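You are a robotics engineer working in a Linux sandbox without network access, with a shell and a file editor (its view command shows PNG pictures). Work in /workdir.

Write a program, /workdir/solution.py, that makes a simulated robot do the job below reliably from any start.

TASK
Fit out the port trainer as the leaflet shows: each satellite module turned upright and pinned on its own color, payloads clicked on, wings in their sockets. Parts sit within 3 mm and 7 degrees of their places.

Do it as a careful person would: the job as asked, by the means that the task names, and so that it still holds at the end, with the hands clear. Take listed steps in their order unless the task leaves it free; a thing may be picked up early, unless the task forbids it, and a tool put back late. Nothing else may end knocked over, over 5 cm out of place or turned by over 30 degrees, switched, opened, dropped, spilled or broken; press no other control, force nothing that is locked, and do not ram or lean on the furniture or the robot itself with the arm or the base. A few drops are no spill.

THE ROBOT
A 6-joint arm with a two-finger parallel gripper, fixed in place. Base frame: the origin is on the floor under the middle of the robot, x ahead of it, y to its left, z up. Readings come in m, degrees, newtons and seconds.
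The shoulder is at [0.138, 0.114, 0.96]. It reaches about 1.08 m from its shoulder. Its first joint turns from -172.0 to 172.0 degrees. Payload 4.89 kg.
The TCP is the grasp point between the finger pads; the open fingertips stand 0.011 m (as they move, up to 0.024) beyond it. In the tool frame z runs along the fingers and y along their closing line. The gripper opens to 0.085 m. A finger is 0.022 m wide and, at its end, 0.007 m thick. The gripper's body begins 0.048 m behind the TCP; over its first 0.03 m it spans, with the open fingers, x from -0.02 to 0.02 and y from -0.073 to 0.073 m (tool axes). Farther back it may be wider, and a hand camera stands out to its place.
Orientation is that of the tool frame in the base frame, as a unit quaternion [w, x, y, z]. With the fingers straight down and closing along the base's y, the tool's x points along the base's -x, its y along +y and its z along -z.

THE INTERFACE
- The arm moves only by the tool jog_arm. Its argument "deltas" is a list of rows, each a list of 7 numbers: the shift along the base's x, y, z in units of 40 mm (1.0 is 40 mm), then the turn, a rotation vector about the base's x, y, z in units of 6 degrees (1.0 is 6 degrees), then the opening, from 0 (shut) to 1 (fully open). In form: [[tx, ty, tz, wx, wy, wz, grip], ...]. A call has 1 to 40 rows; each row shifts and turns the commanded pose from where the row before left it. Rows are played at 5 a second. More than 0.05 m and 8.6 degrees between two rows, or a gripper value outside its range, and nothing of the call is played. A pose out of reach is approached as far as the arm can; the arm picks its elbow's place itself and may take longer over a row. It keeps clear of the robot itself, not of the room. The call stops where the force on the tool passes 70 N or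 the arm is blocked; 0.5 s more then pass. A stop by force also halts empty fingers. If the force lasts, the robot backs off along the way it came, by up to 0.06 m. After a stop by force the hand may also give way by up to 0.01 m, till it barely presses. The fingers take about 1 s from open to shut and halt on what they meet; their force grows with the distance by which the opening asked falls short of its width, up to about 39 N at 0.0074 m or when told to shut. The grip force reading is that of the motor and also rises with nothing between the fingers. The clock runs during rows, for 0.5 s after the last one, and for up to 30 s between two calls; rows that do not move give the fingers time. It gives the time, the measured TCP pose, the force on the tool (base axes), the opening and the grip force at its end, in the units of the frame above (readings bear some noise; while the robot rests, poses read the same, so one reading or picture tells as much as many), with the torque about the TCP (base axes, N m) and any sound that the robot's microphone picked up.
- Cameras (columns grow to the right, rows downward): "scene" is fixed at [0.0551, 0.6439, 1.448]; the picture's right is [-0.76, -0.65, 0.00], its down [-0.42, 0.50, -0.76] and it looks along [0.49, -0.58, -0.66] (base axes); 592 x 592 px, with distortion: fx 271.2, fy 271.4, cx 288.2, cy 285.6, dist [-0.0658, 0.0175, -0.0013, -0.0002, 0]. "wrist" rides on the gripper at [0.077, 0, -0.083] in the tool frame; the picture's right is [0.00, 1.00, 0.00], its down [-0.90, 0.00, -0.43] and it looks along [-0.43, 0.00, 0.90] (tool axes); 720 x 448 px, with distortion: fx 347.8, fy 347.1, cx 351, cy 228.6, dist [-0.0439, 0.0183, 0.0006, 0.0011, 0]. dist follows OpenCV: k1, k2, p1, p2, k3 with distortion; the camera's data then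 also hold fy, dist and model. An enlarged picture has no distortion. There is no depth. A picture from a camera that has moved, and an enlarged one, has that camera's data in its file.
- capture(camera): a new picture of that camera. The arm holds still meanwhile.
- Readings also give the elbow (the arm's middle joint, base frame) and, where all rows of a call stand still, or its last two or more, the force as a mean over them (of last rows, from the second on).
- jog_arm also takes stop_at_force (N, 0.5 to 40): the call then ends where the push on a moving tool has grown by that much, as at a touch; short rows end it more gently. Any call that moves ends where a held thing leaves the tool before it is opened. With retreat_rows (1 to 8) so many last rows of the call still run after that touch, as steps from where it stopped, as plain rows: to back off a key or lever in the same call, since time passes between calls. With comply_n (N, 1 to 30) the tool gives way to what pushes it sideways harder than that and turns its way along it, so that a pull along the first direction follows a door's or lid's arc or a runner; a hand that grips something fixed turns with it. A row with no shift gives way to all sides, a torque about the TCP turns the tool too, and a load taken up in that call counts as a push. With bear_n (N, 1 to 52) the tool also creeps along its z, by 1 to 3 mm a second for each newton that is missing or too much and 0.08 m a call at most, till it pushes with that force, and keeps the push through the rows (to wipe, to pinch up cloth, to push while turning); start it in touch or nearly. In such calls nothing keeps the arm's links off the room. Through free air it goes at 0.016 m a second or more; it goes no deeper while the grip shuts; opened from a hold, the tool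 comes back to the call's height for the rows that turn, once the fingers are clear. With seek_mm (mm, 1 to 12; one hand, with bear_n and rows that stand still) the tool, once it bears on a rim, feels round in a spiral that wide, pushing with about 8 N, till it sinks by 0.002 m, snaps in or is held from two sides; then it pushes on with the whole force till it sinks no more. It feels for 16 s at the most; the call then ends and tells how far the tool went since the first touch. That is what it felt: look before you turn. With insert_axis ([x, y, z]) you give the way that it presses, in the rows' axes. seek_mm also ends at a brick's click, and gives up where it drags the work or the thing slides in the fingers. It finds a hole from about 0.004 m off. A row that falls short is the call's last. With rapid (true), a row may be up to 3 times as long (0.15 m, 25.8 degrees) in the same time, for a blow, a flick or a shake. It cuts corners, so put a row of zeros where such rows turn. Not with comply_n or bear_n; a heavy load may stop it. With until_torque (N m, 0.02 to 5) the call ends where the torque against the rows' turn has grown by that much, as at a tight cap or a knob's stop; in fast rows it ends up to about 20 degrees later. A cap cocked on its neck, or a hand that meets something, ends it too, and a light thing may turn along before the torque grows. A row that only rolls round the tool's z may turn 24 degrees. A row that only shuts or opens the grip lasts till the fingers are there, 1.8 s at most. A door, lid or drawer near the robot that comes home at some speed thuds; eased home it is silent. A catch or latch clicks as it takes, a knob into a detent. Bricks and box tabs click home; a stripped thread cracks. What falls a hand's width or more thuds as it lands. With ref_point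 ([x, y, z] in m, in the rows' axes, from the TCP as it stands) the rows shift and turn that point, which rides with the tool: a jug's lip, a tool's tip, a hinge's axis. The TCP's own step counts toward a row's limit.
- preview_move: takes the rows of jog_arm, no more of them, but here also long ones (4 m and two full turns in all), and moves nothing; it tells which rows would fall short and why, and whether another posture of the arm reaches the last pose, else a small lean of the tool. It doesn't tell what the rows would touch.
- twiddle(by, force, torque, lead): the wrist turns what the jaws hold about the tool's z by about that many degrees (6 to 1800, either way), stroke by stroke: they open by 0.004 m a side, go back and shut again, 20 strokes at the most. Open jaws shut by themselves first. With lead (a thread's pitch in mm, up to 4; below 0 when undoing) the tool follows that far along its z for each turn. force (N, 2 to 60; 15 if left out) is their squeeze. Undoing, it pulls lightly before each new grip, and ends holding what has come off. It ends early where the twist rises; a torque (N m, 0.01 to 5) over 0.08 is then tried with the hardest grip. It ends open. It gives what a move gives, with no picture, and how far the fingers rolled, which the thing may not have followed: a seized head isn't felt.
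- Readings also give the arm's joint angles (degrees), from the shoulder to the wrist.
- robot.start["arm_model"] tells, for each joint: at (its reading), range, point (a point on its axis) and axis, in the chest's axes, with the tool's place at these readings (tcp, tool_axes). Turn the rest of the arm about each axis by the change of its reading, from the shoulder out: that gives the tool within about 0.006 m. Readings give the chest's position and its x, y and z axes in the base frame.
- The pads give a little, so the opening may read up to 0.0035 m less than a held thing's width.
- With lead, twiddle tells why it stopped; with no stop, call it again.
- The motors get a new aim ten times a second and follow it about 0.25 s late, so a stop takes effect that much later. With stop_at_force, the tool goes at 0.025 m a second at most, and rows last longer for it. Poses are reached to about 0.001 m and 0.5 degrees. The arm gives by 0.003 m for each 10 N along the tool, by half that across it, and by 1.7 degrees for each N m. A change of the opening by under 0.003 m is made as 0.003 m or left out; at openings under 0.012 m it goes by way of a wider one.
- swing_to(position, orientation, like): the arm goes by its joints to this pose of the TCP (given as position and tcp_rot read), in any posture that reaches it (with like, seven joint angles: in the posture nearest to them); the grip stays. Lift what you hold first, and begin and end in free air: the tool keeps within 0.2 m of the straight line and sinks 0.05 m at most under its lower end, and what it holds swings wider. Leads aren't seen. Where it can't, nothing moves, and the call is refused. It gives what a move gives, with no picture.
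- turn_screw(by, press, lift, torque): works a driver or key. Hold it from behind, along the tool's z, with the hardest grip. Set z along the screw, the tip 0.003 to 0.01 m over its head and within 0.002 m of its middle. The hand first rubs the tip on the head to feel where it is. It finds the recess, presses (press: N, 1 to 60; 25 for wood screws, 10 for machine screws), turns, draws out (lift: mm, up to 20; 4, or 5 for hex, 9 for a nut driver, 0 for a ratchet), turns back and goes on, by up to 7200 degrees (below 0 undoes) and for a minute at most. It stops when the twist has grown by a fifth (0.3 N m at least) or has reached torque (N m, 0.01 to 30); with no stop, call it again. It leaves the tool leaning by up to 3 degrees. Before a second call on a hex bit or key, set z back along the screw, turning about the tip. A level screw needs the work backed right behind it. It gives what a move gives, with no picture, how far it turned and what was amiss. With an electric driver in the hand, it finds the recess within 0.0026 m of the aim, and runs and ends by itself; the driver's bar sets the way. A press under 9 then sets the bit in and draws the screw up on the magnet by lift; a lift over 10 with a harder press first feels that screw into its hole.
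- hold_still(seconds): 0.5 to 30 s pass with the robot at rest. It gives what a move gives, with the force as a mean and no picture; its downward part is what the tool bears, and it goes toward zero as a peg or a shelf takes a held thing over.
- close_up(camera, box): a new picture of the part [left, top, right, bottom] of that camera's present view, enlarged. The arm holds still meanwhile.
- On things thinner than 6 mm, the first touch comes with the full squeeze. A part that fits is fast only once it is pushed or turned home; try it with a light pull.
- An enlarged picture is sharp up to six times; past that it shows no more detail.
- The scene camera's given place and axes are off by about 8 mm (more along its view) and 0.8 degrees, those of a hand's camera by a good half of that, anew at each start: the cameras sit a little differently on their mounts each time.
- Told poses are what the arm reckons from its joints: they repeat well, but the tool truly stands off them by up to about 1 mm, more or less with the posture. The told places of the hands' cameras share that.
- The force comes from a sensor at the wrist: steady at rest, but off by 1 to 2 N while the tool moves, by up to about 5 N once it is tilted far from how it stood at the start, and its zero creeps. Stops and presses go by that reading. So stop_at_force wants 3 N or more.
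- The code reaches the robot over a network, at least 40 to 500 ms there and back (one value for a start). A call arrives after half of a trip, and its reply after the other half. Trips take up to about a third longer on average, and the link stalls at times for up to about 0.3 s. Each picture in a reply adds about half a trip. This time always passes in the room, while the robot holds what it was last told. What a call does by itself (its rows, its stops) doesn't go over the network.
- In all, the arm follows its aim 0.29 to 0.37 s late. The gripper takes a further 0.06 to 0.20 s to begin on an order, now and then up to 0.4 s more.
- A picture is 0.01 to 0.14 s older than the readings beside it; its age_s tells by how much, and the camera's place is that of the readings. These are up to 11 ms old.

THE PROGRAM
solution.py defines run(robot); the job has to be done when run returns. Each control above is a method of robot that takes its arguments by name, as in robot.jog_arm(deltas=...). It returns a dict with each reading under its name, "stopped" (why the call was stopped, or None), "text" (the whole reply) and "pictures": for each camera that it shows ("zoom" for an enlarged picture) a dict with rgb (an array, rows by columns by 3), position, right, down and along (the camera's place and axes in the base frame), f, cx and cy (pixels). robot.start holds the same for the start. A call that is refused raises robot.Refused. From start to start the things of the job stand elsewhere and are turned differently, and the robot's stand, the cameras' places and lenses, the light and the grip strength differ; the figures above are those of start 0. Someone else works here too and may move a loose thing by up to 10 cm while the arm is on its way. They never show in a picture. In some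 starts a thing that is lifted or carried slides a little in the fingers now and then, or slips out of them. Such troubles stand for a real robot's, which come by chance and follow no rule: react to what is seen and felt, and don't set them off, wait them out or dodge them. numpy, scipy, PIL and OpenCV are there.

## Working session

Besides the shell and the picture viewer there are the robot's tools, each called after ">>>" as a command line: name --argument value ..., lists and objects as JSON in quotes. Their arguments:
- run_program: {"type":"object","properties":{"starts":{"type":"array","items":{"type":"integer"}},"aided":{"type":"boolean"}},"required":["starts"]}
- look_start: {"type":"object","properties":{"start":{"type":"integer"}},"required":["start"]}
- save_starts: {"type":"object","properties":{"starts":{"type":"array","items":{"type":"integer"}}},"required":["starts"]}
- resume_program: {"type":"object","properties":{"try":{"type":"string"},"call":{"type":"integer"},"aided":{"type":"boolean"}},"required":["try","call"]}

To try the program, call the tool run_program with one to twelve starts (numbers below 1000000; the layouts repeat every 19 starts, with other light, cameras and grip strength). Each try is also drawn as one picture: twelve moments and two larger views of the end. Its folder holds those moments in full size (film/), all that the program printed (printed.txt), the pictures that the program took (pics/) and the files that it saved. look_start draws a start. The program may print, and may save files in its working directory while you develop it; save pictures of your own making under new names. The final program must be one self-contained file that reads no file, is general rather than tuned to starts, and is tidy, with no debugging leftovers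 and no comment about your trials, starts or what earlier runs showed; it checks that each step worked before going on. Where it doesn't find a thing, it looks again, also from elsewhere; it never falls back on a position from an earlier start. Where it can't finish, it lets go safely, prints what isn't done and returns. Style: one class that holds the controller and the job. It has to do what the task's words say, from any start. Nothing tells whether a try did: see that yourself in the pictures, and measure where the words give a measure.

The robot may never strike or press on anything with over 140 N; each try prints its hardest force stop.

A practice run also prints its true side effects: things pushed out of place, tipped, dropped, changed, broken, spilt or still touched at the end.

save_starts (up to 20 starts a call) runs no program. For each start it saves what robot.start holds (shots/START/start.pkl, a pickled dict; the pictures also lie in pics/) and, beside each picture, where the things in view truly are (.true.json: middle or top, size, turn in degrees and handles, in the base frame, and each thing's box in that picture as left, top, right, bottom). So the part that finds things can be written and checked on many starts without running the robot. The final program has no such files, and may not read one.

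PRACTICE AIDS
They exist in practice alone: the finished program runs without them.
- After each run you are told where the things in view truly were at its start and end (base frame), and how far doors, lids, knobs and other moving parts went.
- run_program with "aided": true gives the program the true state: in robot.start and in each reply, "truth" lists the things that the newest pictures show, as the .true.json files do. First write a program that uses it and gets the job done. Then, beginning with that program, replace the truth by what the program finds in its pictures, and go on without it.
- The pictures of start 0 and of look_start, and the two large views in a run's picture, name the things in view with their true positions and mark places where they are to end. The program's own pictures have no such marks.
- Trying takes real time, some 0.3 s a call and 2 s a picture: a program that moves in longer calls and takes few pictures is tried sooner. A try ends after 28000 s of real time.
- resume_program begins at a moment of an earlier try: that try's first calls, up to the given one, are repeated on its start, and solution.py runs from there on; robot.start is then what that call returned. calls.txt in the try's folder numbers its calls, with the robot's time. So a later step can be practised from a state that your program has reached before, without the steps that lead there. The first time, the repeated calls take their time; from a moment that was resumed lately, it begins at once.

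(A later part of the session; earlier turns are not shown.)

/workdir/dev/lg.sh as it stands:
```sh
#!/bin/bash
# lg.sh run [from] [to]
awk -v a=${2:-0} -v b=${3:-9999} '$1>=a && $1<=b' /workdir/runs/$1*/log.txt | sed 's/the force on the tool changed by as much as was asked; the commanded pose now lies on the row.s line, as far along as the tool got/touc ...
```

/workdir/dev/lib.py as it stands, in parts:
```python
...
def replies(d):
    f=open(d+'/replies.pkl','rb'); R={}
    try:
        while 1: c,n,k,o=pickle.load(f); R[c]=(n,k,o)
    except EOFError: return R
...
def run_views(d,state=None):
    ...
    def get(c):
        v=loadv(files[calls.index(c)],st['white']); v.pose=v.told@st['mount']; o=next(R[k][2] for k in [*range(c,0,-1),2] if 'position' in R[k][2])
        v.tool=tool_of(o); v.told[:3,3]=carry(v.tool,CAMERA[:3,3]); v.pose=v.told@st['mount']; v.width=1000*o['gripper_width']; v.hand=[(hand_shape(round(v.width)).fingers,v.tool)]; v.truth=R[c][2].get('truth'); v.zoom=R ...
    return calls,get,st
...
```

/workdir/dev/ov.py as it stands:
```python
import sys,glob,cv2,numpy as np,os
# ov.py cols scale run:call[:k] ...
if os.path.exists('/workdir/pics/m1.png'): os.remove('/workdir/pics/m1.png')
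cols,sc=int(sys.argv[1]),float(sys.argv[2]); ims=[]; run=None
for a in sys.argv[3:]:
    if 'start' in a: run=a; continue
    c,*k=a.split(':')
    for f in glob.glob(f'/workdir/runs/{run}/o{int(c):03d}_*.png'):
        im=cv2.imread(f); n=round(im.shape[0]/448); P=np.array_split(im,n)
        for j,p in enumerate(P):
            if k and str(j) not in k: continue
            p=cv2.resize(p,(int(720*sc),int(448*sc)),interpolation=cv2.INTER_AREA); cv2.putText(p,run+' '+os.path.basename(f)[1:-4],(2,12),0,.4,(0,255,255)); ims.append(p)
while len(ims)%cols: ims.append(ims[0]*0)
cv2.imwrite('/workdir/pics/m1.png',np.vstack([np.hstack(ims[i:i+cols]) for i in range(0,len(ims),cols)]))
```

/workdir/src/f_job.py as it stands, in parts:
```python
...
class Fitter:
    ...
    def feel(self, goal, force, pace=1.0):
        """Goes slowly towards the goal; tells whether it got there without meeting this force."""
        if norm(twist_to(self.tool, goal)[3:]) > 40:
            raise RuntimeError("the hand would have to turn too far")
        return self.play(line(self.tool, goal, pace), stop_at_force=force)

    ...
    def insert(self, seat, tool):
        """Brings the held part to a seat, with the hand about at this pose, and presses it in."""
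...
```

```bash
cd /workdir && cat src/e_parts.py src/b_models.py; cat src/z_dev.py
```

```text
# ---------------------------------------------------------------- the parts, and how to hold them

LEANS = range(-165, 181, 15)
HALF_TURNS = [turn(Z, 0), turn(Z, 180)]
ANY_TURN = [turn(Z, roll) for roll in range(0, 360, 10)]


def new_hold(width, centre, depth, lean, risk=0.0, fitting=None, spare=14, aside=0.0):
    """A grip across the y axis of a frame (centre) on the part, with the tool leaning from that frame's z axis.

    The fingertips reach depth beyond the centre. With a negative lean the camera is on the side of the part's
    leading end. Risk is the cost of carrying by this hold, and fitting that of inserting by it.
    """
    if fitting is None:
        seen_end_on = ramp(abs(lean - 43), 35, 20)
        fitting = (lean / 60) ** 2 + 1.5 * (lean > 0) + 9 * seen_end_on if abs(lean) <= 75 else np.inf
    tool = centre @ turn(Y, lean) @ DOWN @ shift(aside, 0, depth - fingertip(width))
    return Record(tool=tool, width=width, opening=round(width + spare), risk=risk, fitting=fitting,
                  lean=lean,  #DEV
                  )


def new_seat(pose, host=None, depth=0, left_out=0, snaps=False):
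    """A place for a part: on a host, or in the base frame. The part goes in by depth along its -z.

    The fingers bring it to within left_out of that place.
    """
    return Record(pose=pose, host=host, depth=depth, left_out=left_out, snaps=snaps)


def new_part(name, form, paints, turns, holds, seat, rests, racked=(), after=None, flips=()):
    """Turns are the part's symmetries, and flips the turns that leave it looking nearly the same.

    Rests are its poses on a level surface, and racked those in its rack. After is a part that has to be fitted first.
    """
    return Record(name=name, form=form, paints=paints, turns=turns, flips=flips, holds=holds, seat=seat, rests=rests,
                  racked=list(racked), after=after, pose=None, last_seen=None, clues=[], wariness=1.0,
                  snapped=False, fitted=False, given_up=False)


def aligned(part, pose, goal):
    """The goal, turned within the part's symmetry to be nearest to the pose."""
    if part.turns is ANY_TURN:
        return frame(pose[:3, 0] + 1e-6 * goal[:3, 0], goal[:3, 2], goal[:3, 3])
    return max((goal @ roll for roll in part.turns), key=lambda option: option[:3, 0] @ pose[:3, 0])


def module(colour, trainer):
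    form = module_shape(colour)
    holds = [new_hold(width, turn(Z, side), depth, lean, risk, spare=spare) for lean in LEANS
             for width, side in ((50.5, 0), (34.5, 90))
             for depth, spare, risk in ((9, 14, 0), (3, 10, 1), (-5, 7, 2.5))]
    holds += [new_hold(74, shift(0, 0, -4) @ turn(X, 90), 7, lean, 3, np.inf, 11) for lean in LEANS]
    seat = new_seat(station(PORTS[colour], PORT_RADIUS, PORT_TOP + 25), trainer, 16)
    rests = resting(form, 90) + resting(form, 90, 90)
    flips = [turn(X, quarter) for quarter in (90, 180, 270)]
    return new_part(colour + " module", form, [colour], HALF_TURNS, holds, seat, rests, flips=flips)


def pin(colour, form, trainer, after):
    holds = []
    for lean, way in product((60, 75, 90, 100, 105, 120, 135, 150), (1, -1)):
        fitting = 0 if 90 <= lean * way <= 105 else np.inf
        holds.append(new_hold(16, np.eye(4), 5, lean * way, abs(lean - 100) / 30, fitting, 6, 3.5 * way))
    holds += [new_hold(16, np.eye(4), 1, lean, 4, np.inf, 4, aside) for lean in LEANS for aside in (0, 9, -9)]
    seat = new_seat(station(PORTS[colour], PORT_RADIUS + PORT_FACE + 8, PIN_HEIGHT) @ turn(Y, 90), trainer, 43, 20)
    rests = resting(form, 90) + resting(form, 81) + resting(form, 180)
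    return new_part(colour + " pin", form, ["red"], ANY_TURN, holds, seat, rests, resting(form, 120), after)


def payload(name, form, paints, tilts, width, height, host):
    holds = [new_hold(width, shift(0, 0, height), depth, lean, risk, spare=spare) for lean in [*LEANS, -52, -38]
             for depth, spare, risk in ((16, 14, 0), (10, 12, 0.7), (4, 8, 2))]
    holds += [new_hold(24, shift(0, 0, 7), 5, lean, 2, np.inf, 8) for lean in LEANS if abs(lean) >= 90]
    rests = [pose for tilt in tilts for pose in resting(form, tilt)]
    seat = new_seat(shift(0, 0, 25), host, 8, snaps=True)
    return new_part(name, form, paints, ANY_TURN, holds, seat, rests, after=host)


def wing(name, azimuth, form, trainer):
    holds = [new_hold(50, shift(0, 0, 110), 12, lean) for lean in range(-45, 46, 15)]
    for lean, (height, bite, risk) in product((-120, -90, -75, -60, -45, -30, 30, 45, 60, 75, 90, 120),
                                              ((42, 4.4, 3), (42, 10, 2), (70, 10, 1), (100, 10, 1))):
        corner_beyond_plate = (bite - 10.3 * abs(np.cos(np.radians(lean)))) / abs(np.sin(np.radians(lean)))
        holds.append(new_hold(50, shift(0, 0, height), corner_beyond_plate, lean, risk))
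    holds += [new_hold(4, shift(0, 0, 100) @ turn(Z, 90), 0, lean, 4, spare=18) for lean in range(-135, 136, 15)]
    seat = new_seat(station(azimuth, SOCKET_RADIUS, SOCKET_TOP - 12), trainer, 12)
    racked, flips = resting(form, 0, height=6, round_part=False), [shift(0, 0, 155.8) @ turn(X, 180)]
    return new_part(name, form, ["navy"], HALF_TURNS, holds, seat, resting(form, 92.9), racked, flips=flips)


def kit():
    """The trainer and the groups of parts, each in the order of the leaflet."""
    trainer = Record(name="trainer", form=trainer_shape(), pose=None)
    green, blue, gold, _ = modules = [module(colour, trainer) for colour in PORTS]
    pin_form, wing_form = pin_shape(), wing_shape()
    return Record(trainer=trainer, modules=modules,
                  pins=[pin(colour, pin_form, trainer, after) for colour, after in zip(PORTS, modules)],
                  payloads=[payload("telescope", telescope_shape(), ["green", "white"], (0, 90, 180), 23, 40, green),
                            payload("thruster", thruster_shape(), ["gold", "black"], (0, 83.2, 180), 34, 41, gold),
                            payload("dish", dish_shape(), ["white", "navy"], (0, 68.3, 156.5), 50, 32.5, blue)],
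                  wings=[wing("left wing", SOCKETS[0], wing_form, trainer),
                         wing("right wing", SOCKETS[1], wing_form, trainer)])


# ---------------------------------------------------------------- the kit

DECK = 55
PORT_TOP = 73
PORT_RADIUS = 88
PORT_FACE = 22
PIN_HEIGHT = 65
PORTS = {"green": -90, "blue": 90, "gold": -150, "purple": 150}
SOCKET_RADIUS = 85
SOCKET_TOP = 69
SOCKETS = (30, -30)
WINDOW = -690


def station(azimuth, radius, height):
    """A place on the trainer, with x pointing outward."""
    return turn(Z, azimuth) @ shift(radius, 0, height)


def trainer_shape():
    solids = [lathe([(134.6, 0), (134.6, DECK)], "white", sides=6), lathe([(142.7, 0), (142.7, 4)], "white", sides=6),
              disc(50.2, DECK + 0.3, "white", sides=6)]
    for colour, azimuth in PORTS.items():
        place = station(azimuth, PORT_RADIUS, 0)
        solids += [box(43.6, 47.6, (DECK, PORT_TOP - 0.2), colour, place),
                   box(43.6, 61.7, (DECK, DECK + 3), colour, place),
                   box(19.2, 15.3, (PORT_TOP - 0.2, PORT_TOP - 0.15), "any", place, Z)]
        solids += [disc(3, 21.8 * way, "any", place @ shift(0, 0, PIN_HEIGHT) @ turn(Y, 90), way=way)
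                   for way in (-1, 1)]
    for azimuth in SOCKETS:
        place = station(azimuth, SOCKET_RADIUS, 0)
        solids += [box(21.5, 28.5, (DECK, SOCKET_TOP), "black", place),
                   box(10, 17, (SOCKET_TOP, SOCKET_TOP + 0.05), "black", place, Z)]
    return shape(solids, 2.0, 6.0)


def module_shape(colour):
    """Origin at the middle of the body, z towards the stud, x along the hole in the tang."""
    tang = list(product((-9, 9), (-7, 7), (-39.5, -25))) + list(product((-7.5, 7.5), (-5.5, 5.5), [-41]))
    solids = [rounded_box(34, 50, 50, 3, "white"), solid(tang, "brass"),
              lathe([(4.9, 25), (4.9, 31.8), (3.7, 33)], "brass")]
    for way in (-1, 1):
        solids += [box((17 * way, 17.3 * way), 38.1, 38.1, colour, face=X * way),
                   box(18.4, (25 * way, 25.3 * way), 32.1, "brass", face=Y * way),
                   disc(3.3, 9 * way, "any", shift(0, 0, -33) @ turn(Y, 90), way=way)]
    return shape(solids, grain=3.0)


def pin_shape():
    """Origin at the middle of the head, z away from the tip."""
    tip = lathe([(2, -44), (2.5, -47), (1, -51)], "any")
    tip.detail = 4
    head = lathe([(7.85, -8), (7.85, 7), (6.9, 8)], "red")
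    return shape([head, lathe([(2.5, -8), (2.5, -47), (1.5, -49)], "steel"), tip], 1.0, 1.5)


def telescope_shape():
    return shape([lathe([(12, 0), (12, 14)], "green"), lathe([(13, 14), (13, 18)], "green"),
                  lathe([(11.5, 18), (11.5, 56)], "white"), disc(9.5, 56, "any"),
                  disc(5.5, 0, "any", way=-1)], grain=2.0)


def thruster_shape():
    return shape([lathe([(12, 0), (12, 14)], "gold"), lathe([(6, 14), (17, 42)], "black"), disc(15.2, 42, "black"),
                  disc(5.5, 0, "any", way=-1)], grain=2.0)


def dish_shape():
    return shape([lathe([(12, 0), (12, 14)], "navy"), lathe([(5.8, 14), (5.8, 22.3)], "steel"),
                  lathe([(5.8, 22.3), (25.1, 33), (23.7, 34.9)], "white"), lathe([(1.5, 34.9), (1.5, 40)], "brass"),
                  lathe([(2.8, 40), (2.8, 44)], "brass"), disc(5.5, 0, "any", way=-1)], grain=2.0)


def wing_shape():
    """Origin at the end of the tang, z up the wing, x through its faces."""
    solids = [box(3.9, 49.9, (28, 127.8), "gold steel navy"), box(13.8, 23.6, (12, 28), "any"),
              box(9, 16, (0, 12), "any")]
    for way in (-1, 1):
        cells, strips = (1.9 * way, 2.05 * way), (1.9 * way, 2.1 * way)
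        solids += [box(cells, 44.8, (31.9, 123.9), "navy", face=X * way),
                   box(strips, 1.6, (31.9, 123.9), "any", face=X * way)]
        solids += [box(strips, 44.8, (z - 1, z + 1), "any", face=X * way) for z in (54.4, 77.9, 101.4)]
    return shape(solids, 2.0, 3.0)


def leaflet_shape():
    corners = [(x, y, z) for y in (-210, 210) for x, z in ((-96, 2), (90, 265), (96, 2))]
    return shape([solid(corners, "white")], 5.0, 14.0)


def pin_rack_shape(length):
    """Origin on the bench under the middle of the row of heads, x towards the tips."""
    return shape([box((10.5, 45), length + 46, (0, 14.5), "steel")], 5.0, 10.0)


def wing_rack_shape(length):
    sockets = [box(22, 29, (4, 18), "steel", shift(0, y, 0)) for y in span(length)]
    return shape([box(36, length + 54, (0, 4), "steel")] + sockets, 5.0, 10.0)


def resting(form, tilt, roll=0, height=0.0, round_part=True):
    """Poses all round with the z axis tilted by so much from the vertical and the lowest point at this height."""
    attitude = turn(Y, tilt) @ turn(Z, roll)
    lowered = shift(0, 0, height - carry(attitude, form.corners)[:, 2].min()) @ attitude
    return [turn(Z, yaw) @ lowered for yaw in range(0, 1 if round_part and tilt % 180 == 0 else 360, 15)]


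import sys as _sys, pickle as _pk, time as _tm, os as _os
_D = Record(calls=0, clock=0.0, t0=_tm.time(), truth=None, quiet=False, n=0, limit=600, resume=None)
def _fmt(a):
    if isinstance(a, np.ndarray) and a.shape == (4, 4):
        return '<%s z%s x%.0f>' % (_fmt(a[:3, 3]), '(%.0f,%.0f)' % (angle(a[:3, 2], Z), heading(a[:3, 2])), heading(a[:3, 0]))
    if isinstance(a, (np.ndarray, list, tuple)): return '[' + ' '.join('%.1f' % v if isinstance(v, (float, np.floating)) else _fmt(v) for v in a) + ']'
    if isinstance(a, (float, np.floating)): return '%.2f' % a
    return str(a)
def log(*a):
    s = '%d %.0fs ' % (_D.calls, _D.clock) + ' '.join(map(_fmt, a))
    if _D.quiet: print(s)
    else: open('log.txt', 'a').write(s + '\n')
    _D.n += a[0] == 'TROUBLE' and 'slipped' not in s
    assert _D.quiet or _D.n < 7
def show(name, views, bodies):
    if _D.quiet: return
    ims = []
    for v in views:
        im = np.clip(v.rgb, 0, 255).astype(np.uint8)
        for i, (f, p) in enumerate(bodies):
            for q in visible_edges(v, f, p, bodies[:i] + bodies[i + 1:]).pixels.round().astype(int):
                im[q[1], q[0]] = (255, 0, 255) if i == 0 else (0, 255, 0)
        ims.append(im)
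    cv2.imwrite('o%03d_%s.png' % (_D.calls, name), np.vstack(ims)[:, :, ::-1])
def _state(s):
    return dict(trainer=s.trainer.pose, furniture=[(f.corners, p) for f, p in s.furniture], bench=s.bench, mount=s.mount, white=s.white, opening=s.opening, tool=s.tool, width=s.width, wing_slots=s.wing_slots,
                parts=[{k: getattr(p, k) for k in ('pose', 'last_seen', 'fitted', 'given_up', 'snapped')} for p in s.parts])
def checkpoint(s):
    if not _D.quiet: _pk.dump(_state(s), open('state%03d.pkl' % _D.calls, 'wb'))
def restore(s, d=None):
    d = d or (_D.resume and _pk.loads(_D.resume))
    if not d: return False
    s.trainer.pose = d['trainer']
    if not _D.quiet: s.first_pictures = s.robot.capture(camera='wrist')['pictures']
    for k in ('bench', 'mount', 'white', 'opening'): setattr(s, k, d[k])
    s.furniture = []; s.wing_slots = d.get('wing_slots', [])
    for c, p in d['furniture']:
        h, l = c[:, 2].max(), np.ptp(c[:, 1])
        s.furniture.append((leaflet_shape() if h > 100 else wing_rack_shape(l - 54) if h > 17 else pin_rack_shape(l - 46), p))
    for p, q in zip(s.parts, d['parts']): vars(p).update(q)
    return True
class Recorder:
    def __init__(self, robot): self.r = robot; self.start = robot.start; self.Refused = robot.Refused
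    def __getattr__(self, name):
        def call(**k):
            out = getattr(self.r, name)(**k); _D.calls += 1; _D.clock = out.get('clock', _D.clock)
            assert _D.calls < _D.limit
            _pk.dump((_D.calls, name, k, {a: b for a, b in out.items() if a != 'pictures'}), open('replies.pkl', 'ab'))
            extra = [l for l in out['text'].split('\n') if 'sound' in l or 'heard' in l]
            if out['stopped'] or extra: log('   reply', out['stopped'], extra, out.get('contact_force'))
            return out
        return call
```

```bash
cd /workdir && W=130 dev/lg.sh 016_start34 195 222; echo ...; W=130 dev/lg.sh 016_start34 305 335; echo; grep -h -B7 -A1 "pushed" runs/016_start32/log.txt | cut -c1-110 | head -40
```

```text
196 549s load green pin 0.73 [-0.4 0 0.3 -0.1 -1.7 0.3] 15.50
196 549s host 0.65 [0.1 0.3 0.3 0 0 0]
197 551s   gap 47 6 46.99
198 554s    reply stopped in row 11: touch [] [0.9 -2.1 -0.9]
198 554s   gap 37 8 41.39
200 556s load green pin 0.76 [0.3 -0.1 0 0 -4.1 -0.1] 15.50
200 556s load again 0.76 [0.1 0 0 0 -1.3 -0.1]
200 556s host 0.67 [-0.2 0.3 -0.2 0 0 0]
201 559s   gap 47 6 47.74
202 561s    reply stopped in row 10: touch [] [1.5 -2.5 -0.5]
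202 561s   gap 37 8 41.54
204 563s load green pin 0.75 [0.4 -0.1 -0.3 0 -2.9 -0.1] 15.50
204 563s load again 0.77 [-0.1 0 0 0 2.3 -0.2]
204 563s host 0.79 [-0.3 0.7 0.1 0 0 0]
205 566s   gap 47 6 47.40
206 569s   gap 37 8 37.30
207 571s    reply stopped in row 7: touch [] [0.6 -2.0 -0.7]
207 571s   gap 20 12 35.60
208 573s    reply stopped in row 9: touch [] [0.1 -2.8 -1.6]
208 573s   gap 20 20 33.80
209 576s   gap 20 28 20.40
216 592s pushed [0 7.2 0.4 -0.2 0.2 -0.1]
219 596s check green pin 0.04 [0 -0.7 0]
...
306 809s reached [0.1 -0.1 -0.3 0.2 -0.2 0]
307 811s width 15.50
310 818s load gold pin 0.72 [-1.0 0 2.2 -0.1 -2.1 -0.5] 15.50
310 818s load again 0.74 [-1.1 0 2.4 -0.1 0.6 -0.6]
313 823s load gold pin 0.74 [-0.5 0.5 0.3 -0.1 -3.0 0.6] 15.50
313 823s load again 0.74 [-0.5 0.5 0.3 -0.1 -3.0 0.6]
313 823s host 0.66 [0.2 0.2 0.2 0 0 0]
314 826s   gap 47 6 46.48
315 828s    reply stopped in row 10: touch [] [-1.4 -0.8 -0.7]
315 828s   gap 37 8 41.71
317 830s load gold pin 0.67 [-0.3 -0.1 0.9 0 -5.0 0] 15.50
317 830s load again 0.71 [-0.1 0.1 0.2 0 1.4 0.1]
317 830s host 0.66 [0.2 0 0.2 0 0 0.1]
318 833s   gap 47 6 47.07
319 836s   gap 37 8 37.99
320 838s    reply stopped in row 6: touch [] [-1.5 -0.2 -0.8]
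320 838s   gap 20 12 33.95
321 841s   gap 20 20 23.94
328 856s pushed [6.5 3.4 0.1 -0.2 0.3 -0.4]
331 861s check gold pin 0.04 [0.1 -0.6 0]

140 401s load green pin 0.91 [-0.1 -0.3 -0.1 0.0 -0.7 -0.0] 16.10
143 405s load green pin 0.83 [0.0 -0.2 0.5 0.1 0.1 -0.1] 16.10
143 405s host 0.86 [0.2 -0.2 0.1 -0.0 0.0 0.0]
144 407s   gap 47 6 46.46
145 410s   gap 37 8 38.16
146 414s   gap 20 12 19.96
153 430s    reply stopped in row 13: the force on the tool changed by as much as was asked; the commanded pose
153 430s pushed [0.0 0.7 0.5 -0.2 0.3 -0.3]
156 434s check green pin 0.96 [0.3 0.7 0.3]
--
165 461s load blue pin 0.89 [-0.7 0.8 -0.1 -0.1 -0.6 0.0] 16.10
168 465s load blue pin 0.77 [-0.2 -0.3 0.3 -0.1 -0.1 0.0] 16.10
168 465s host 0.84 [-0.3 0.0 -0.0 0.0 -0.0 0.0]
169 468s   gap 47 6 48.07
170 471s   gap 37 8 36.97
171 474s   gap 20 12 20.57
178 490s    reply stopped in row 12: the force on the tool changed by as much as was asked; the commanded pose
178 490s pushed [0.2 0.5 0.5 0.4 -0.1 0.1]
181 494s check blue pin 0.99 [0.5 0.9 0.3]
--
190 517s load gold pin 0.89 [-0.0 -1.1 0.2 0.1 0.3 -0.2] 16.10
193 522s load gold pin 0.76 [0.0 0.3 0.1 0.1 0.1 -0.0] 16.10
193 522s host 0.76 [0.2 0.4 0.1 0.0 -0.0 -0.0]
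194 524s   gap 47 6 47.33
195 527s   gap 37 8 37.14
196 530s   gap 20 12 19.55
203 546s    reply stopped in row 12: the force on the tool changed by as much as was asked; the commanded pose
203 546s pushed [0.3 -0.0 -0.1 0.0 0.4 -0.1]
206 550s check gold pin 0.96 [0.3 0.2 0.3]
--
218 577s load purple pin 0.62 [-0.2 -0.0 0.4 0.0 0.1 -0.1] 16.10
218 577s load again 0.62 [-0.2 -0.0 0.4 0.0 0.1 -0.1]
218 577s host 0.77 [0.2 0.1 -0.1 0.0 -0.0 -0.0]
219 580s   gap 47 6 46.59
220 583s   gap 37 8 37.99
221 586s   gap 20 12 19.76
228 602s    reply stopped in row 10: the force on the tool changed by as much as was asked; the commanded pose
228 602s pushed [-0.3 0.3 0.9 0.1 0.4 0.0]
231 606s check purple pin 1.00 [0.2 0.8 0.3]
```

```bash
cd /workdir && ls runs/016_start34 | grep -E "^o(13[0-9]|14|19[0-9]|20[0-9]|31[0-9])" ; python dev/ov.py 3 0.75 016_start34 137 196 200 204 313 317; python - <<'E'
import sys; sys.path.insert(0,'dev')
from lib import *
R=replies('016_start34')
for n,name,k,o in (R if isinstance(R,list) else R.values()):
    if 138<=n<=150 or 205<=n<=216 or 318<=n<=328: print(n,name,k.get('stop_at_force'),o.get('contact_force'),o.get('moment'),o.get('gripper_width'),o.get('gripper_force'),(o.get('stopped') or '')[:40])
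E
```

```text
o134_load.png
o137_load.png
o193_load.png
o196_load.png
o200_load.png
o204_load.png
o310_load.png
o313_load.png
o317_load.pngTraceback (most recent call last):
  File "<stdin>", line 3, in <module>
  File "/workdir/dev/lib.py", line 95, in replies
    f=open(d+'/replies.pkl','rb'); R={}
FileNotFoundError: [Errno 2] No such file or directory: '016_start34/replies.pkl'
```

View /workdir/pics/m1.png

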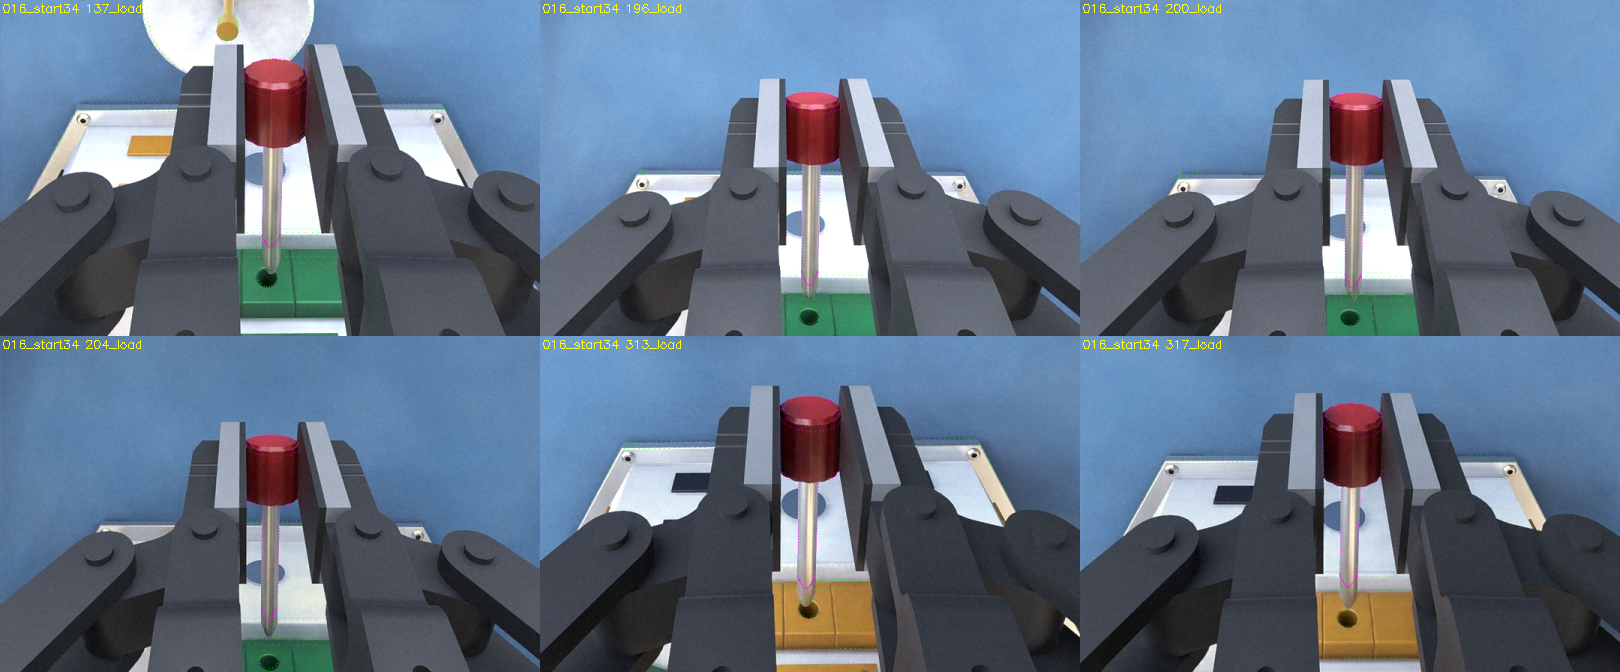

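```bash
cd /workdir && sed -n 1,200p dev/lib.py | cut -c1-220; python - <<'E'
import sys; sys.path.insert(0,'dev')
from lib import *
R=replies('runs/016_start34')
for n in R:
    x=R[n]
    if 138<=n<=150 or 205<=n<=216 or 318<=n<=328:
        name,k,o=x[-3:]
        print(n,name,k.get('stop_at_force'),o.get('contact_force'),o.get('moment'),o.get('gripper_width'),o.get('gripper_force'),(o.get('stopped') or '')[:30])
E
```

```text
import sys,json,glob,time,os,pickle
import numpy as np
np.set_printoptions(precision=2,suppress=True,linewidth=160)
for f in sorted(glob.glob('/workdir/src/[a-z]_*.py')): exec(compile(open(f).read(),f,'exec'))
def loadv(p,white=np.ones(3)):
    p=p[:-4] if p.endswith('.png') else p
    c=json.load(open(p+'.json')); c['rgb']=cv2.imread(p+'.png')[:,:,::-1].copy(); v=read_picture(c,white); v.name=p; return v
def overlay(view,bodies,k=1,crop=None):
    im=cv2.resize(np.clip(view.rgb,0,255).astype(np.uint8),None,fx=k,fy=k,interpolation=cv2.INTER_CUBIC)
    allp=[]
    for i,(f,p) in enumerate(bodies):
        s=visible_edges(view,f,p,[b for j,b in enumerate(bodies) if j!=i])
        for q in s.pixels:
            c=((q+0.5)*k-0.5); allp.append(c); cv2.circle(im,(int(round(c[0])),int(round(c[1]))),0 if k<2 else 1,(255,0,255),-1)
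    if crop and allp:
        a=np.array(allp); lo=np.maximum(a.min(0)-crop,0).astype(int); hi=(a.max(0)+crop).astype(int); im=im[lo[1]:hi[1],lo[0]:hi[0]]
    return im
def sheet(ims,cols,out='/workdir/pics/m1.png',size=None):
    if size: ims=[cv2.resize(i,None,fx=min(size/i.shape[0],size/i.shape[1]),fy=min(size/i.shape[0],size/i.shape[1]),interpolation=cv2.INTER_AREA) for i in ims]
    h=max(i.shape[0] for i in ims);w=max(i.shape[1] for i in ims)
    W=np.zeros((h*((len(ims)+cols-1)//cols),w*cols,3),np.uint8)
    for k,i in enumerate(ims): W[h*(k//cols):h*(k//cols)+i.shape[0],w*(k%cols):w*(k%cols)+i.shape[1]]=i
    cv2.imwrite(out,W[:,:,::-1])
from scipy.spatial import cKDTree
def fit_dims(build,P,jobs,radii=(2,1.5,1,.7,.7),mount=None,fit_m=False):
    """jobs: list of [views,pose,freedom]"""
    names=list(P); P=dict(P)
    def feat(e): return np.hstack([e.at,5*(e.left+e.right),5*abs(e.along)])
    for radius in radii:
        f=build(Record(**P)); D=[]
        for n in names:
            g=build(Record(**{**P,n:P[n]+0.01})); _,j=cKDTree(feat(g.edges)).query(feat(f.edges))
            d=g.edges.at[j]-f.edges.at; d-=f.edges.along*(d*f.edges.along).sum(1)[:,None]; d/=0.01; d[np.linalg.norm(d,axis=1)>5]=0; D.append(d)
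        D=np.array(D); tree=cKDTree(f.edges.at)
        nf=[len(j[2]) for j in jobs]; N=len(names)+sum(nf)+6
        tr=[]
        for k,(V,pose,F) in enumerate(jobs):
            for v in V:
                if mount is not None: v.pose=v.told@mount
                s=trace_edges(v,f,pose,[],radius)
                if s: s.idx=tree.query(s.at)[1]; s.at0=s.at.copy(); tr.append((k,s))
        dp=np.zeros(len(names))
        for blur in radius*np.array([.6,.5,.5,.4,.4,.33,.33,.33]):
            A=np.eye(N)*0.05; b=np.zeros(N)
            if not fit_m: A[-6:,-6:]=np.eye(6)*1e9
            for k,s in tr:
                V,pose,F=jobs[k]; s.at=s.at0+np.einsum('p,pnd->nd',dp,D[:,s.idx])
                cam=s.view.told@mount if mount is not None else s.view.pose
                pts,miss,way,w=edge_pull(s,pose,cam,blur)
                J=np.zeros((len(w),N)); J[:,:len(names)]=np.einsum('pnd,nd->np',D[:,s.idx],way@pose[:3,:3])
                o=len(names)+sum(nf[:k]); J[:,o:o+nf[k]]=levers(pts,way,pose[:3,3])@F.T
                J[:,-6:]=-levers(carry(inverse(cam),pts),way@cam[:3,:3],0)
                A+=J.T*w@J; b+=J.T@(w*miss)
            x=np.linalg.solve(A,b); dp+=x[:len(names)]
            for k,j in enumerate(jobs):
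                o=len(names)+sum(nf[:k]); j[1]=nudged(j[1],x[o:o+nf[k]]@j[2])
            if fit_m: mount=mount@nudged(np.eye(4),x[-6:])
        for n,d in zip(names,dp): P[n]+=d
    sd=np.sqrt(np.diag(np.linalg.inv(A)))*0.3
    print(', '.join(f'{n}={P[n]:.2f}({s:.2f})' for n,s in zip(names,sd)))
    return P,build(Record(**P)),mount
def truth_pose(t):
    n=t['name']; c=np.array(t['centre'])*1000
    if 'module' in n: return n.split()[0],shift(c)@turn(Z,t['yaw']-90)@turn(Y,90)@shift(0,0,4)
    if 'pin' in n: return 'pin',shift(c+[-18,0,-10.2])@turn(Y,-120)
    if 'wing' in n: return 'wing',shift(c-[0,0,64])
    for k in ('dish','thruster','telescope'):
        if k in n: return k,shift(c[0],c[1],740)
    return None,None
def forms():
    F={c:module_shape(c) for c in PORTS}; F.update(pin=pin_shape(),wing=wing_shape(),dish=dish_shape(),thruster=thruster_shape(),telescope=telescope_shape(),trainer=trainer_shape()); return F
def layout(i):
    T=[truth_pose(t) for t in json.load(open(f'/workdir/shots/{i%19}/pics/000_scene.true.json'))['things']]; T=[t for t in T if t[0]]
    w=max((p for k,p in T if k=='wing'),key=lambda p:p[1,3])
    return T+[('trainer',shift(w[0,3]-55,w[1,3]+268,740))]
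def survey_data(s):
    cal=pickle.load(open('/workdir/dev/cal.pkl','rb')); d=f'/workdir/runs/006_start{s}'
    files=sorted(glob.glob(d+'/pics/*_wrist.png'))[1:]
    tools=pickle.load(open(d+'/tools.pkl','rb')); tp,mount,white=cal[s]
    V=[loadv(f,white) for f in files]
    for v,t in zip(V,tools): v.hand=[(hand_shape(85).fingers,t)]; v.pose=v.told@mount
    return V,tp
_D.quiet=True
def offline(i):
    """A Fitter placed in layout i with true poses"""
    f=Fitter(Record(Refused=KeyError,start=pickle.load(open(f'/workdir/shots/{i}/start.pkl','rb'))))
    L=layout(i); tp=L[-1][1]; f.trainer.pose=tp
    for p in f.kit.modules+f.kit.payloads: p.pose=next((q for k,q in L if k==p.name.split()[0]),None)
    for k,p in enumerate(f.kit.pins): p.pose=tp@shift(-153,-266-36*k,10.8)@turn(Y,-120)
    for k,p in enumerate(f.kit.wings): p.pose=tp@shift(55,-268-84*k,6)
    f.furniture=[(leaflet_shape(),tp@shift(285,60,0)@turn(Z,5)),(pin_rack_shape(108),tp@shift(-153,-320,0)),(wing_rack_shape(84),tp@shift(55,-310,0))]
    f.wing_slots=[p.pose for p in f.kit.wings]
    return f
def replies(d):
    f=open(d+'/replies.pkl','rb'); R={}
    try:
        while 1: c,n,k,o=pickle.load(f); R[c]=(n,k,o)
    except EOFError: return R
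def tool_of(o):
    w,x,y,z=o['tcp_rot']; t=shift(1000*np.array(o['position'])); t[:3,:3]=Rotation.from_quat([x,y,z,w]).as_matrix(); return t
def run_views(d,state=None):
    R=replies(d); st=pickle.load(open(state or sorted(glob.glob(d+'/state*.pkl'))[0],'rb'))
    files=[f for f in sorted(glob.glob(d+'/pics/*.png')) if not os.path.basename(f).startswith('000')]
    calls=[c for c in R if R[c][0] in('capture','close_up')]; files=files[-len(calls):]
    def get(c):
        v=loadv(files[calls.index(c)],st['white']); v.pose=v.told@st['mount']; o=next(R[k][2] for k in [*range(c,0,-1),2] if 'position' in R[k][2])
        v.tool=tool_of(o); v.told[:3,3]=carry(v.tool,CAMERA[:3,3]); v.pose=v.told@st['mount']; v.width=1000*o['gripper_width']; v.hand=[(hand_shape(round(v.width)).fingers,v.tool)]; v.truth=R[c][2].get('truth'); v.zoom=R
    return calls,get,st
def dry(f,p,out):
    def go(goal):
        r=f.route(goal); f.tool=goal
        return 'NOROUTE' if r is None else ''
    for k in range(6):
        t=time.time()
        try: plan=f.plan(p)
        except RuntimeError as e: out.append('FAIL '+p.name); p.pose=f.place_of(p.seat); p.fitted=True; return
        t=time.time()-t; q=plan.part; seat=plan.seat
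        f.opening=f.width=plan.hold.opening; s=go(standoff(plan.pick))
        f.held=Record(part=q,plan=plan,at=inverse(plan.pick)@q.pose); q.pose=None; f.opening=0; f.width=plan.hold.width; f.tool=shift(0,0,25)@plan.pick
        if seat.left_out: s+=go(shift(f.way_out(seat)*(seat.depth+55-seat.left_out)+20*Z)@plan.place).title()
        s+=go(shift(f.way_out(seat)*(seat.depth+HOVER-seat.left_out))@plan.place if seat.depth else shift(0,0,65)@plan.place).lower()
        q.pose=f.place_of(seat); f.held=None; f.tool=plan.place@shift(0,0,-50); f.opening=f.width=plan.hold.opening
        out.append(f"{q.name[:2]+q.name.split()[-1][0]}{'' if seat.host else '>R' if seat.depth else '>'}:{plan.hold.lean}/{plan.cost:.1f}{s}"+(f'({t:.0f}s)' if t>3 else ''))
        if seat.host: q.fitted=True; return
    out.append('LOOP')
def explain(view,form,pose,others):
    points, facing, paints = visible_skin(view, form, pose)
    pixels, depth = project(view, points)
    shown = within(view, pixels) & ~hidden(others + view.hand, view.pose[:3, 3], points)
    if shown.sum()<10: return 'unseen'
    seen = visible_edges(view, form, pose, others); step = seen.normal * max(1.8 * view.lens[0, 0] / np.median(depth), 2.6); out=[]
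    for paint in sorted(set(paints[shown])):
        chart, area, rim = paint_map(view, paint), shown & (paints == paint), seen.outline & (seen.paint == paint)
        filled = sample(chart, pixels[area][None]) @ facing[area] / facing[area].sum()
        spilt = sample(chart, (seen.pixels + step)[rim][None]).mean() if rim.any() else 0.5
        hsv=np.median(cv2.cvtColor(sample(view.rgb,pixels[area][None]),cv2.COLOR_RGB2HSV)[0],axis=0)
        out.append('%s n%d f%.2f s%.2f hsv%.0f/%.2f/%.0f'%(paint,facing[area].sum(),filled[0],spilt,*hsv))
    return ' | '.join(out)+' => %.2f'%resemblance(view,form,pose,others)[0]
138 jog_arm 6 [0.4, -0.2, -0.4] [0.02, 0.03, -0.01] 0.0155 28.1 
139 jog_arm 8 [-0.4, -1.6, 1.1] [0.13, -0.1, -0.02] 0.0155 28.4 
140 jog_arm 12 [0.3, -0.7, -1.1] [0.08, 0.02, -0.02] 0.0155 28.4 stopped in row 7: the force on
141 jog_arm 20 [0.2, -1.3, -0.8] [0.04, 0.02, -0.01] 0.0155 28.8 stopped in row 10: the force o
142 jog_arm 28 [-0.9, -9.2, -3.5] [-0.03, -0.14, 0.0] 0.0155 29.5 
143 jog_arm None [-0.7, 0.1, -0.9] [-0.03, -0.12, -0.01] 0.0217 0.1 
144 jog_arm None [-0.1, -0.7, -1.3] [0.1, -0.03, -0.01] 0.0217 0.1 
145 jog_arm None [-0.2, -0.6, -1.3] [0.08, -0.05, -0.01] 0.0 23.4 
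146 jog_arm None [0.2, 0.1, 0.1] [-0.03, 0.01, 0.0] 0.0 23.5 
147 jog_arm 8 [-0.3, -0.8, -0.1] [0.1, -0.05, 0.0] 0.0 23.9 
148 jog_arm 25 [-0.3, -0.5, -0.7] [0.07, -0.06, -0.01] 0.0 23.1 
149 jog_arm 16 [-0.3, -0.5, -0.5] [0.05, -0.06, 0.0] 0.0 23.2 
150 jog_arm None [0.0, -0.3, -0.3] [0.03, -0.01, -0.01] 0.0 23.7 
205 jog_arm 6 [0.5, -0.5, -0.6] [0.05, 0.05, -0.01] 0.0155 28.7 
206 jog_arm 8 [0.1, -1.4, 0.6] [0.21, 0.01, 0.01] 0.0155 28.4 
207 jog_arm 12 [0.6, -2.0, -0.7] [0.09, 0.05, -0.02] 0.0155 28.6 stopped in row 7: the force on
208 jog_arm 20 [0.1, -2.8, -1.6] [0.07, 0.04, 0.01] 0.0155 28.8 stopped in row 9: the force on
209 jog_arm 28 [0.6, -4.3, -1.9] [0.07, 0.03, -0.01] 0.0155 29.0 
210 jog_arm None [0.4, -1.0, -0.3] [0.14, 0.03, -0.01] 0.0217 0.0 
211 jog_arm None [0.5, -1.1, -0.7] [0.13, 0.04, -0.02] 0.0217 0.1 
212 jog_arm None [0.3, -1.0, -0.7] [0.1, 0.02, -0.01] 0.0 23.1 
213 jog_arm None [-0.4, 0.5, -0.6] [-0.07, -0.08, 0.01] 0.0 23.4 
214 jog_arm 8 [-0.6, -0.3, -0.6] [0.03, -0.11, 0.02] 0.0 23.3 
215 jog_arm 25 [-0.6, -0.3, -0.9] [0.03, -0.12, -0.02] 0.0 23.3 
216 jog_arm 16 [-0.4, -0.6, -1.2] [0.07, -0.1, 0.01] 0.0 23.6 
318 jog_arm 6 [-0.5, -0.3, -0.4] [0.02, -0.1, -0.01] 0.0155 28.4 
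319 jog_arm 8 [-3.0, -2.5, 2.0] [0.07, -0.13, -0.02] 0.0155 28.4 
320 jog_arm 12 [-1.5, -0.2, -0.8] [-0.05, -0.07, 0.01] 0.0155 29.2 stopped in row 6: the force on
321 jog_arm 20 [-6.6, -4.0, -2.7] [0.05, -0.13, -0.01] 0.0155 28.8 
322 jog_arm None [-1.1, -0.7, -0.9] [0.08, -0.19, 0.0] 0.0217 0.2 
323 jog_arm None [-0.1, 0.1, -0.8] [-0.03, -0.05, 0.0] 0.0217 0.0 
324 jog_arm None [-0.1, 0.2, -0.9] [-0.05, -0.04, 0.0] 0.0 23.2 
325 jog_arm None [-0.2, 0.0, -0.3] [0.0, -0.07, 0.0] 0.0 23.4 
326 jog_arm 8 [-0.3, -0.1, -0.5] [-0.02, -0.08, -0.01] 0.0 23.2 
327 jog_arm 25 [-1.0, -0.2, -0.8] [0.02, -0.18, -0.01] 0.0 23.4 
328 jog_arm 16 [-1.0, -0.1, -0.4] [0.0, -0.18, -0.01] 0.0 23.7 
```

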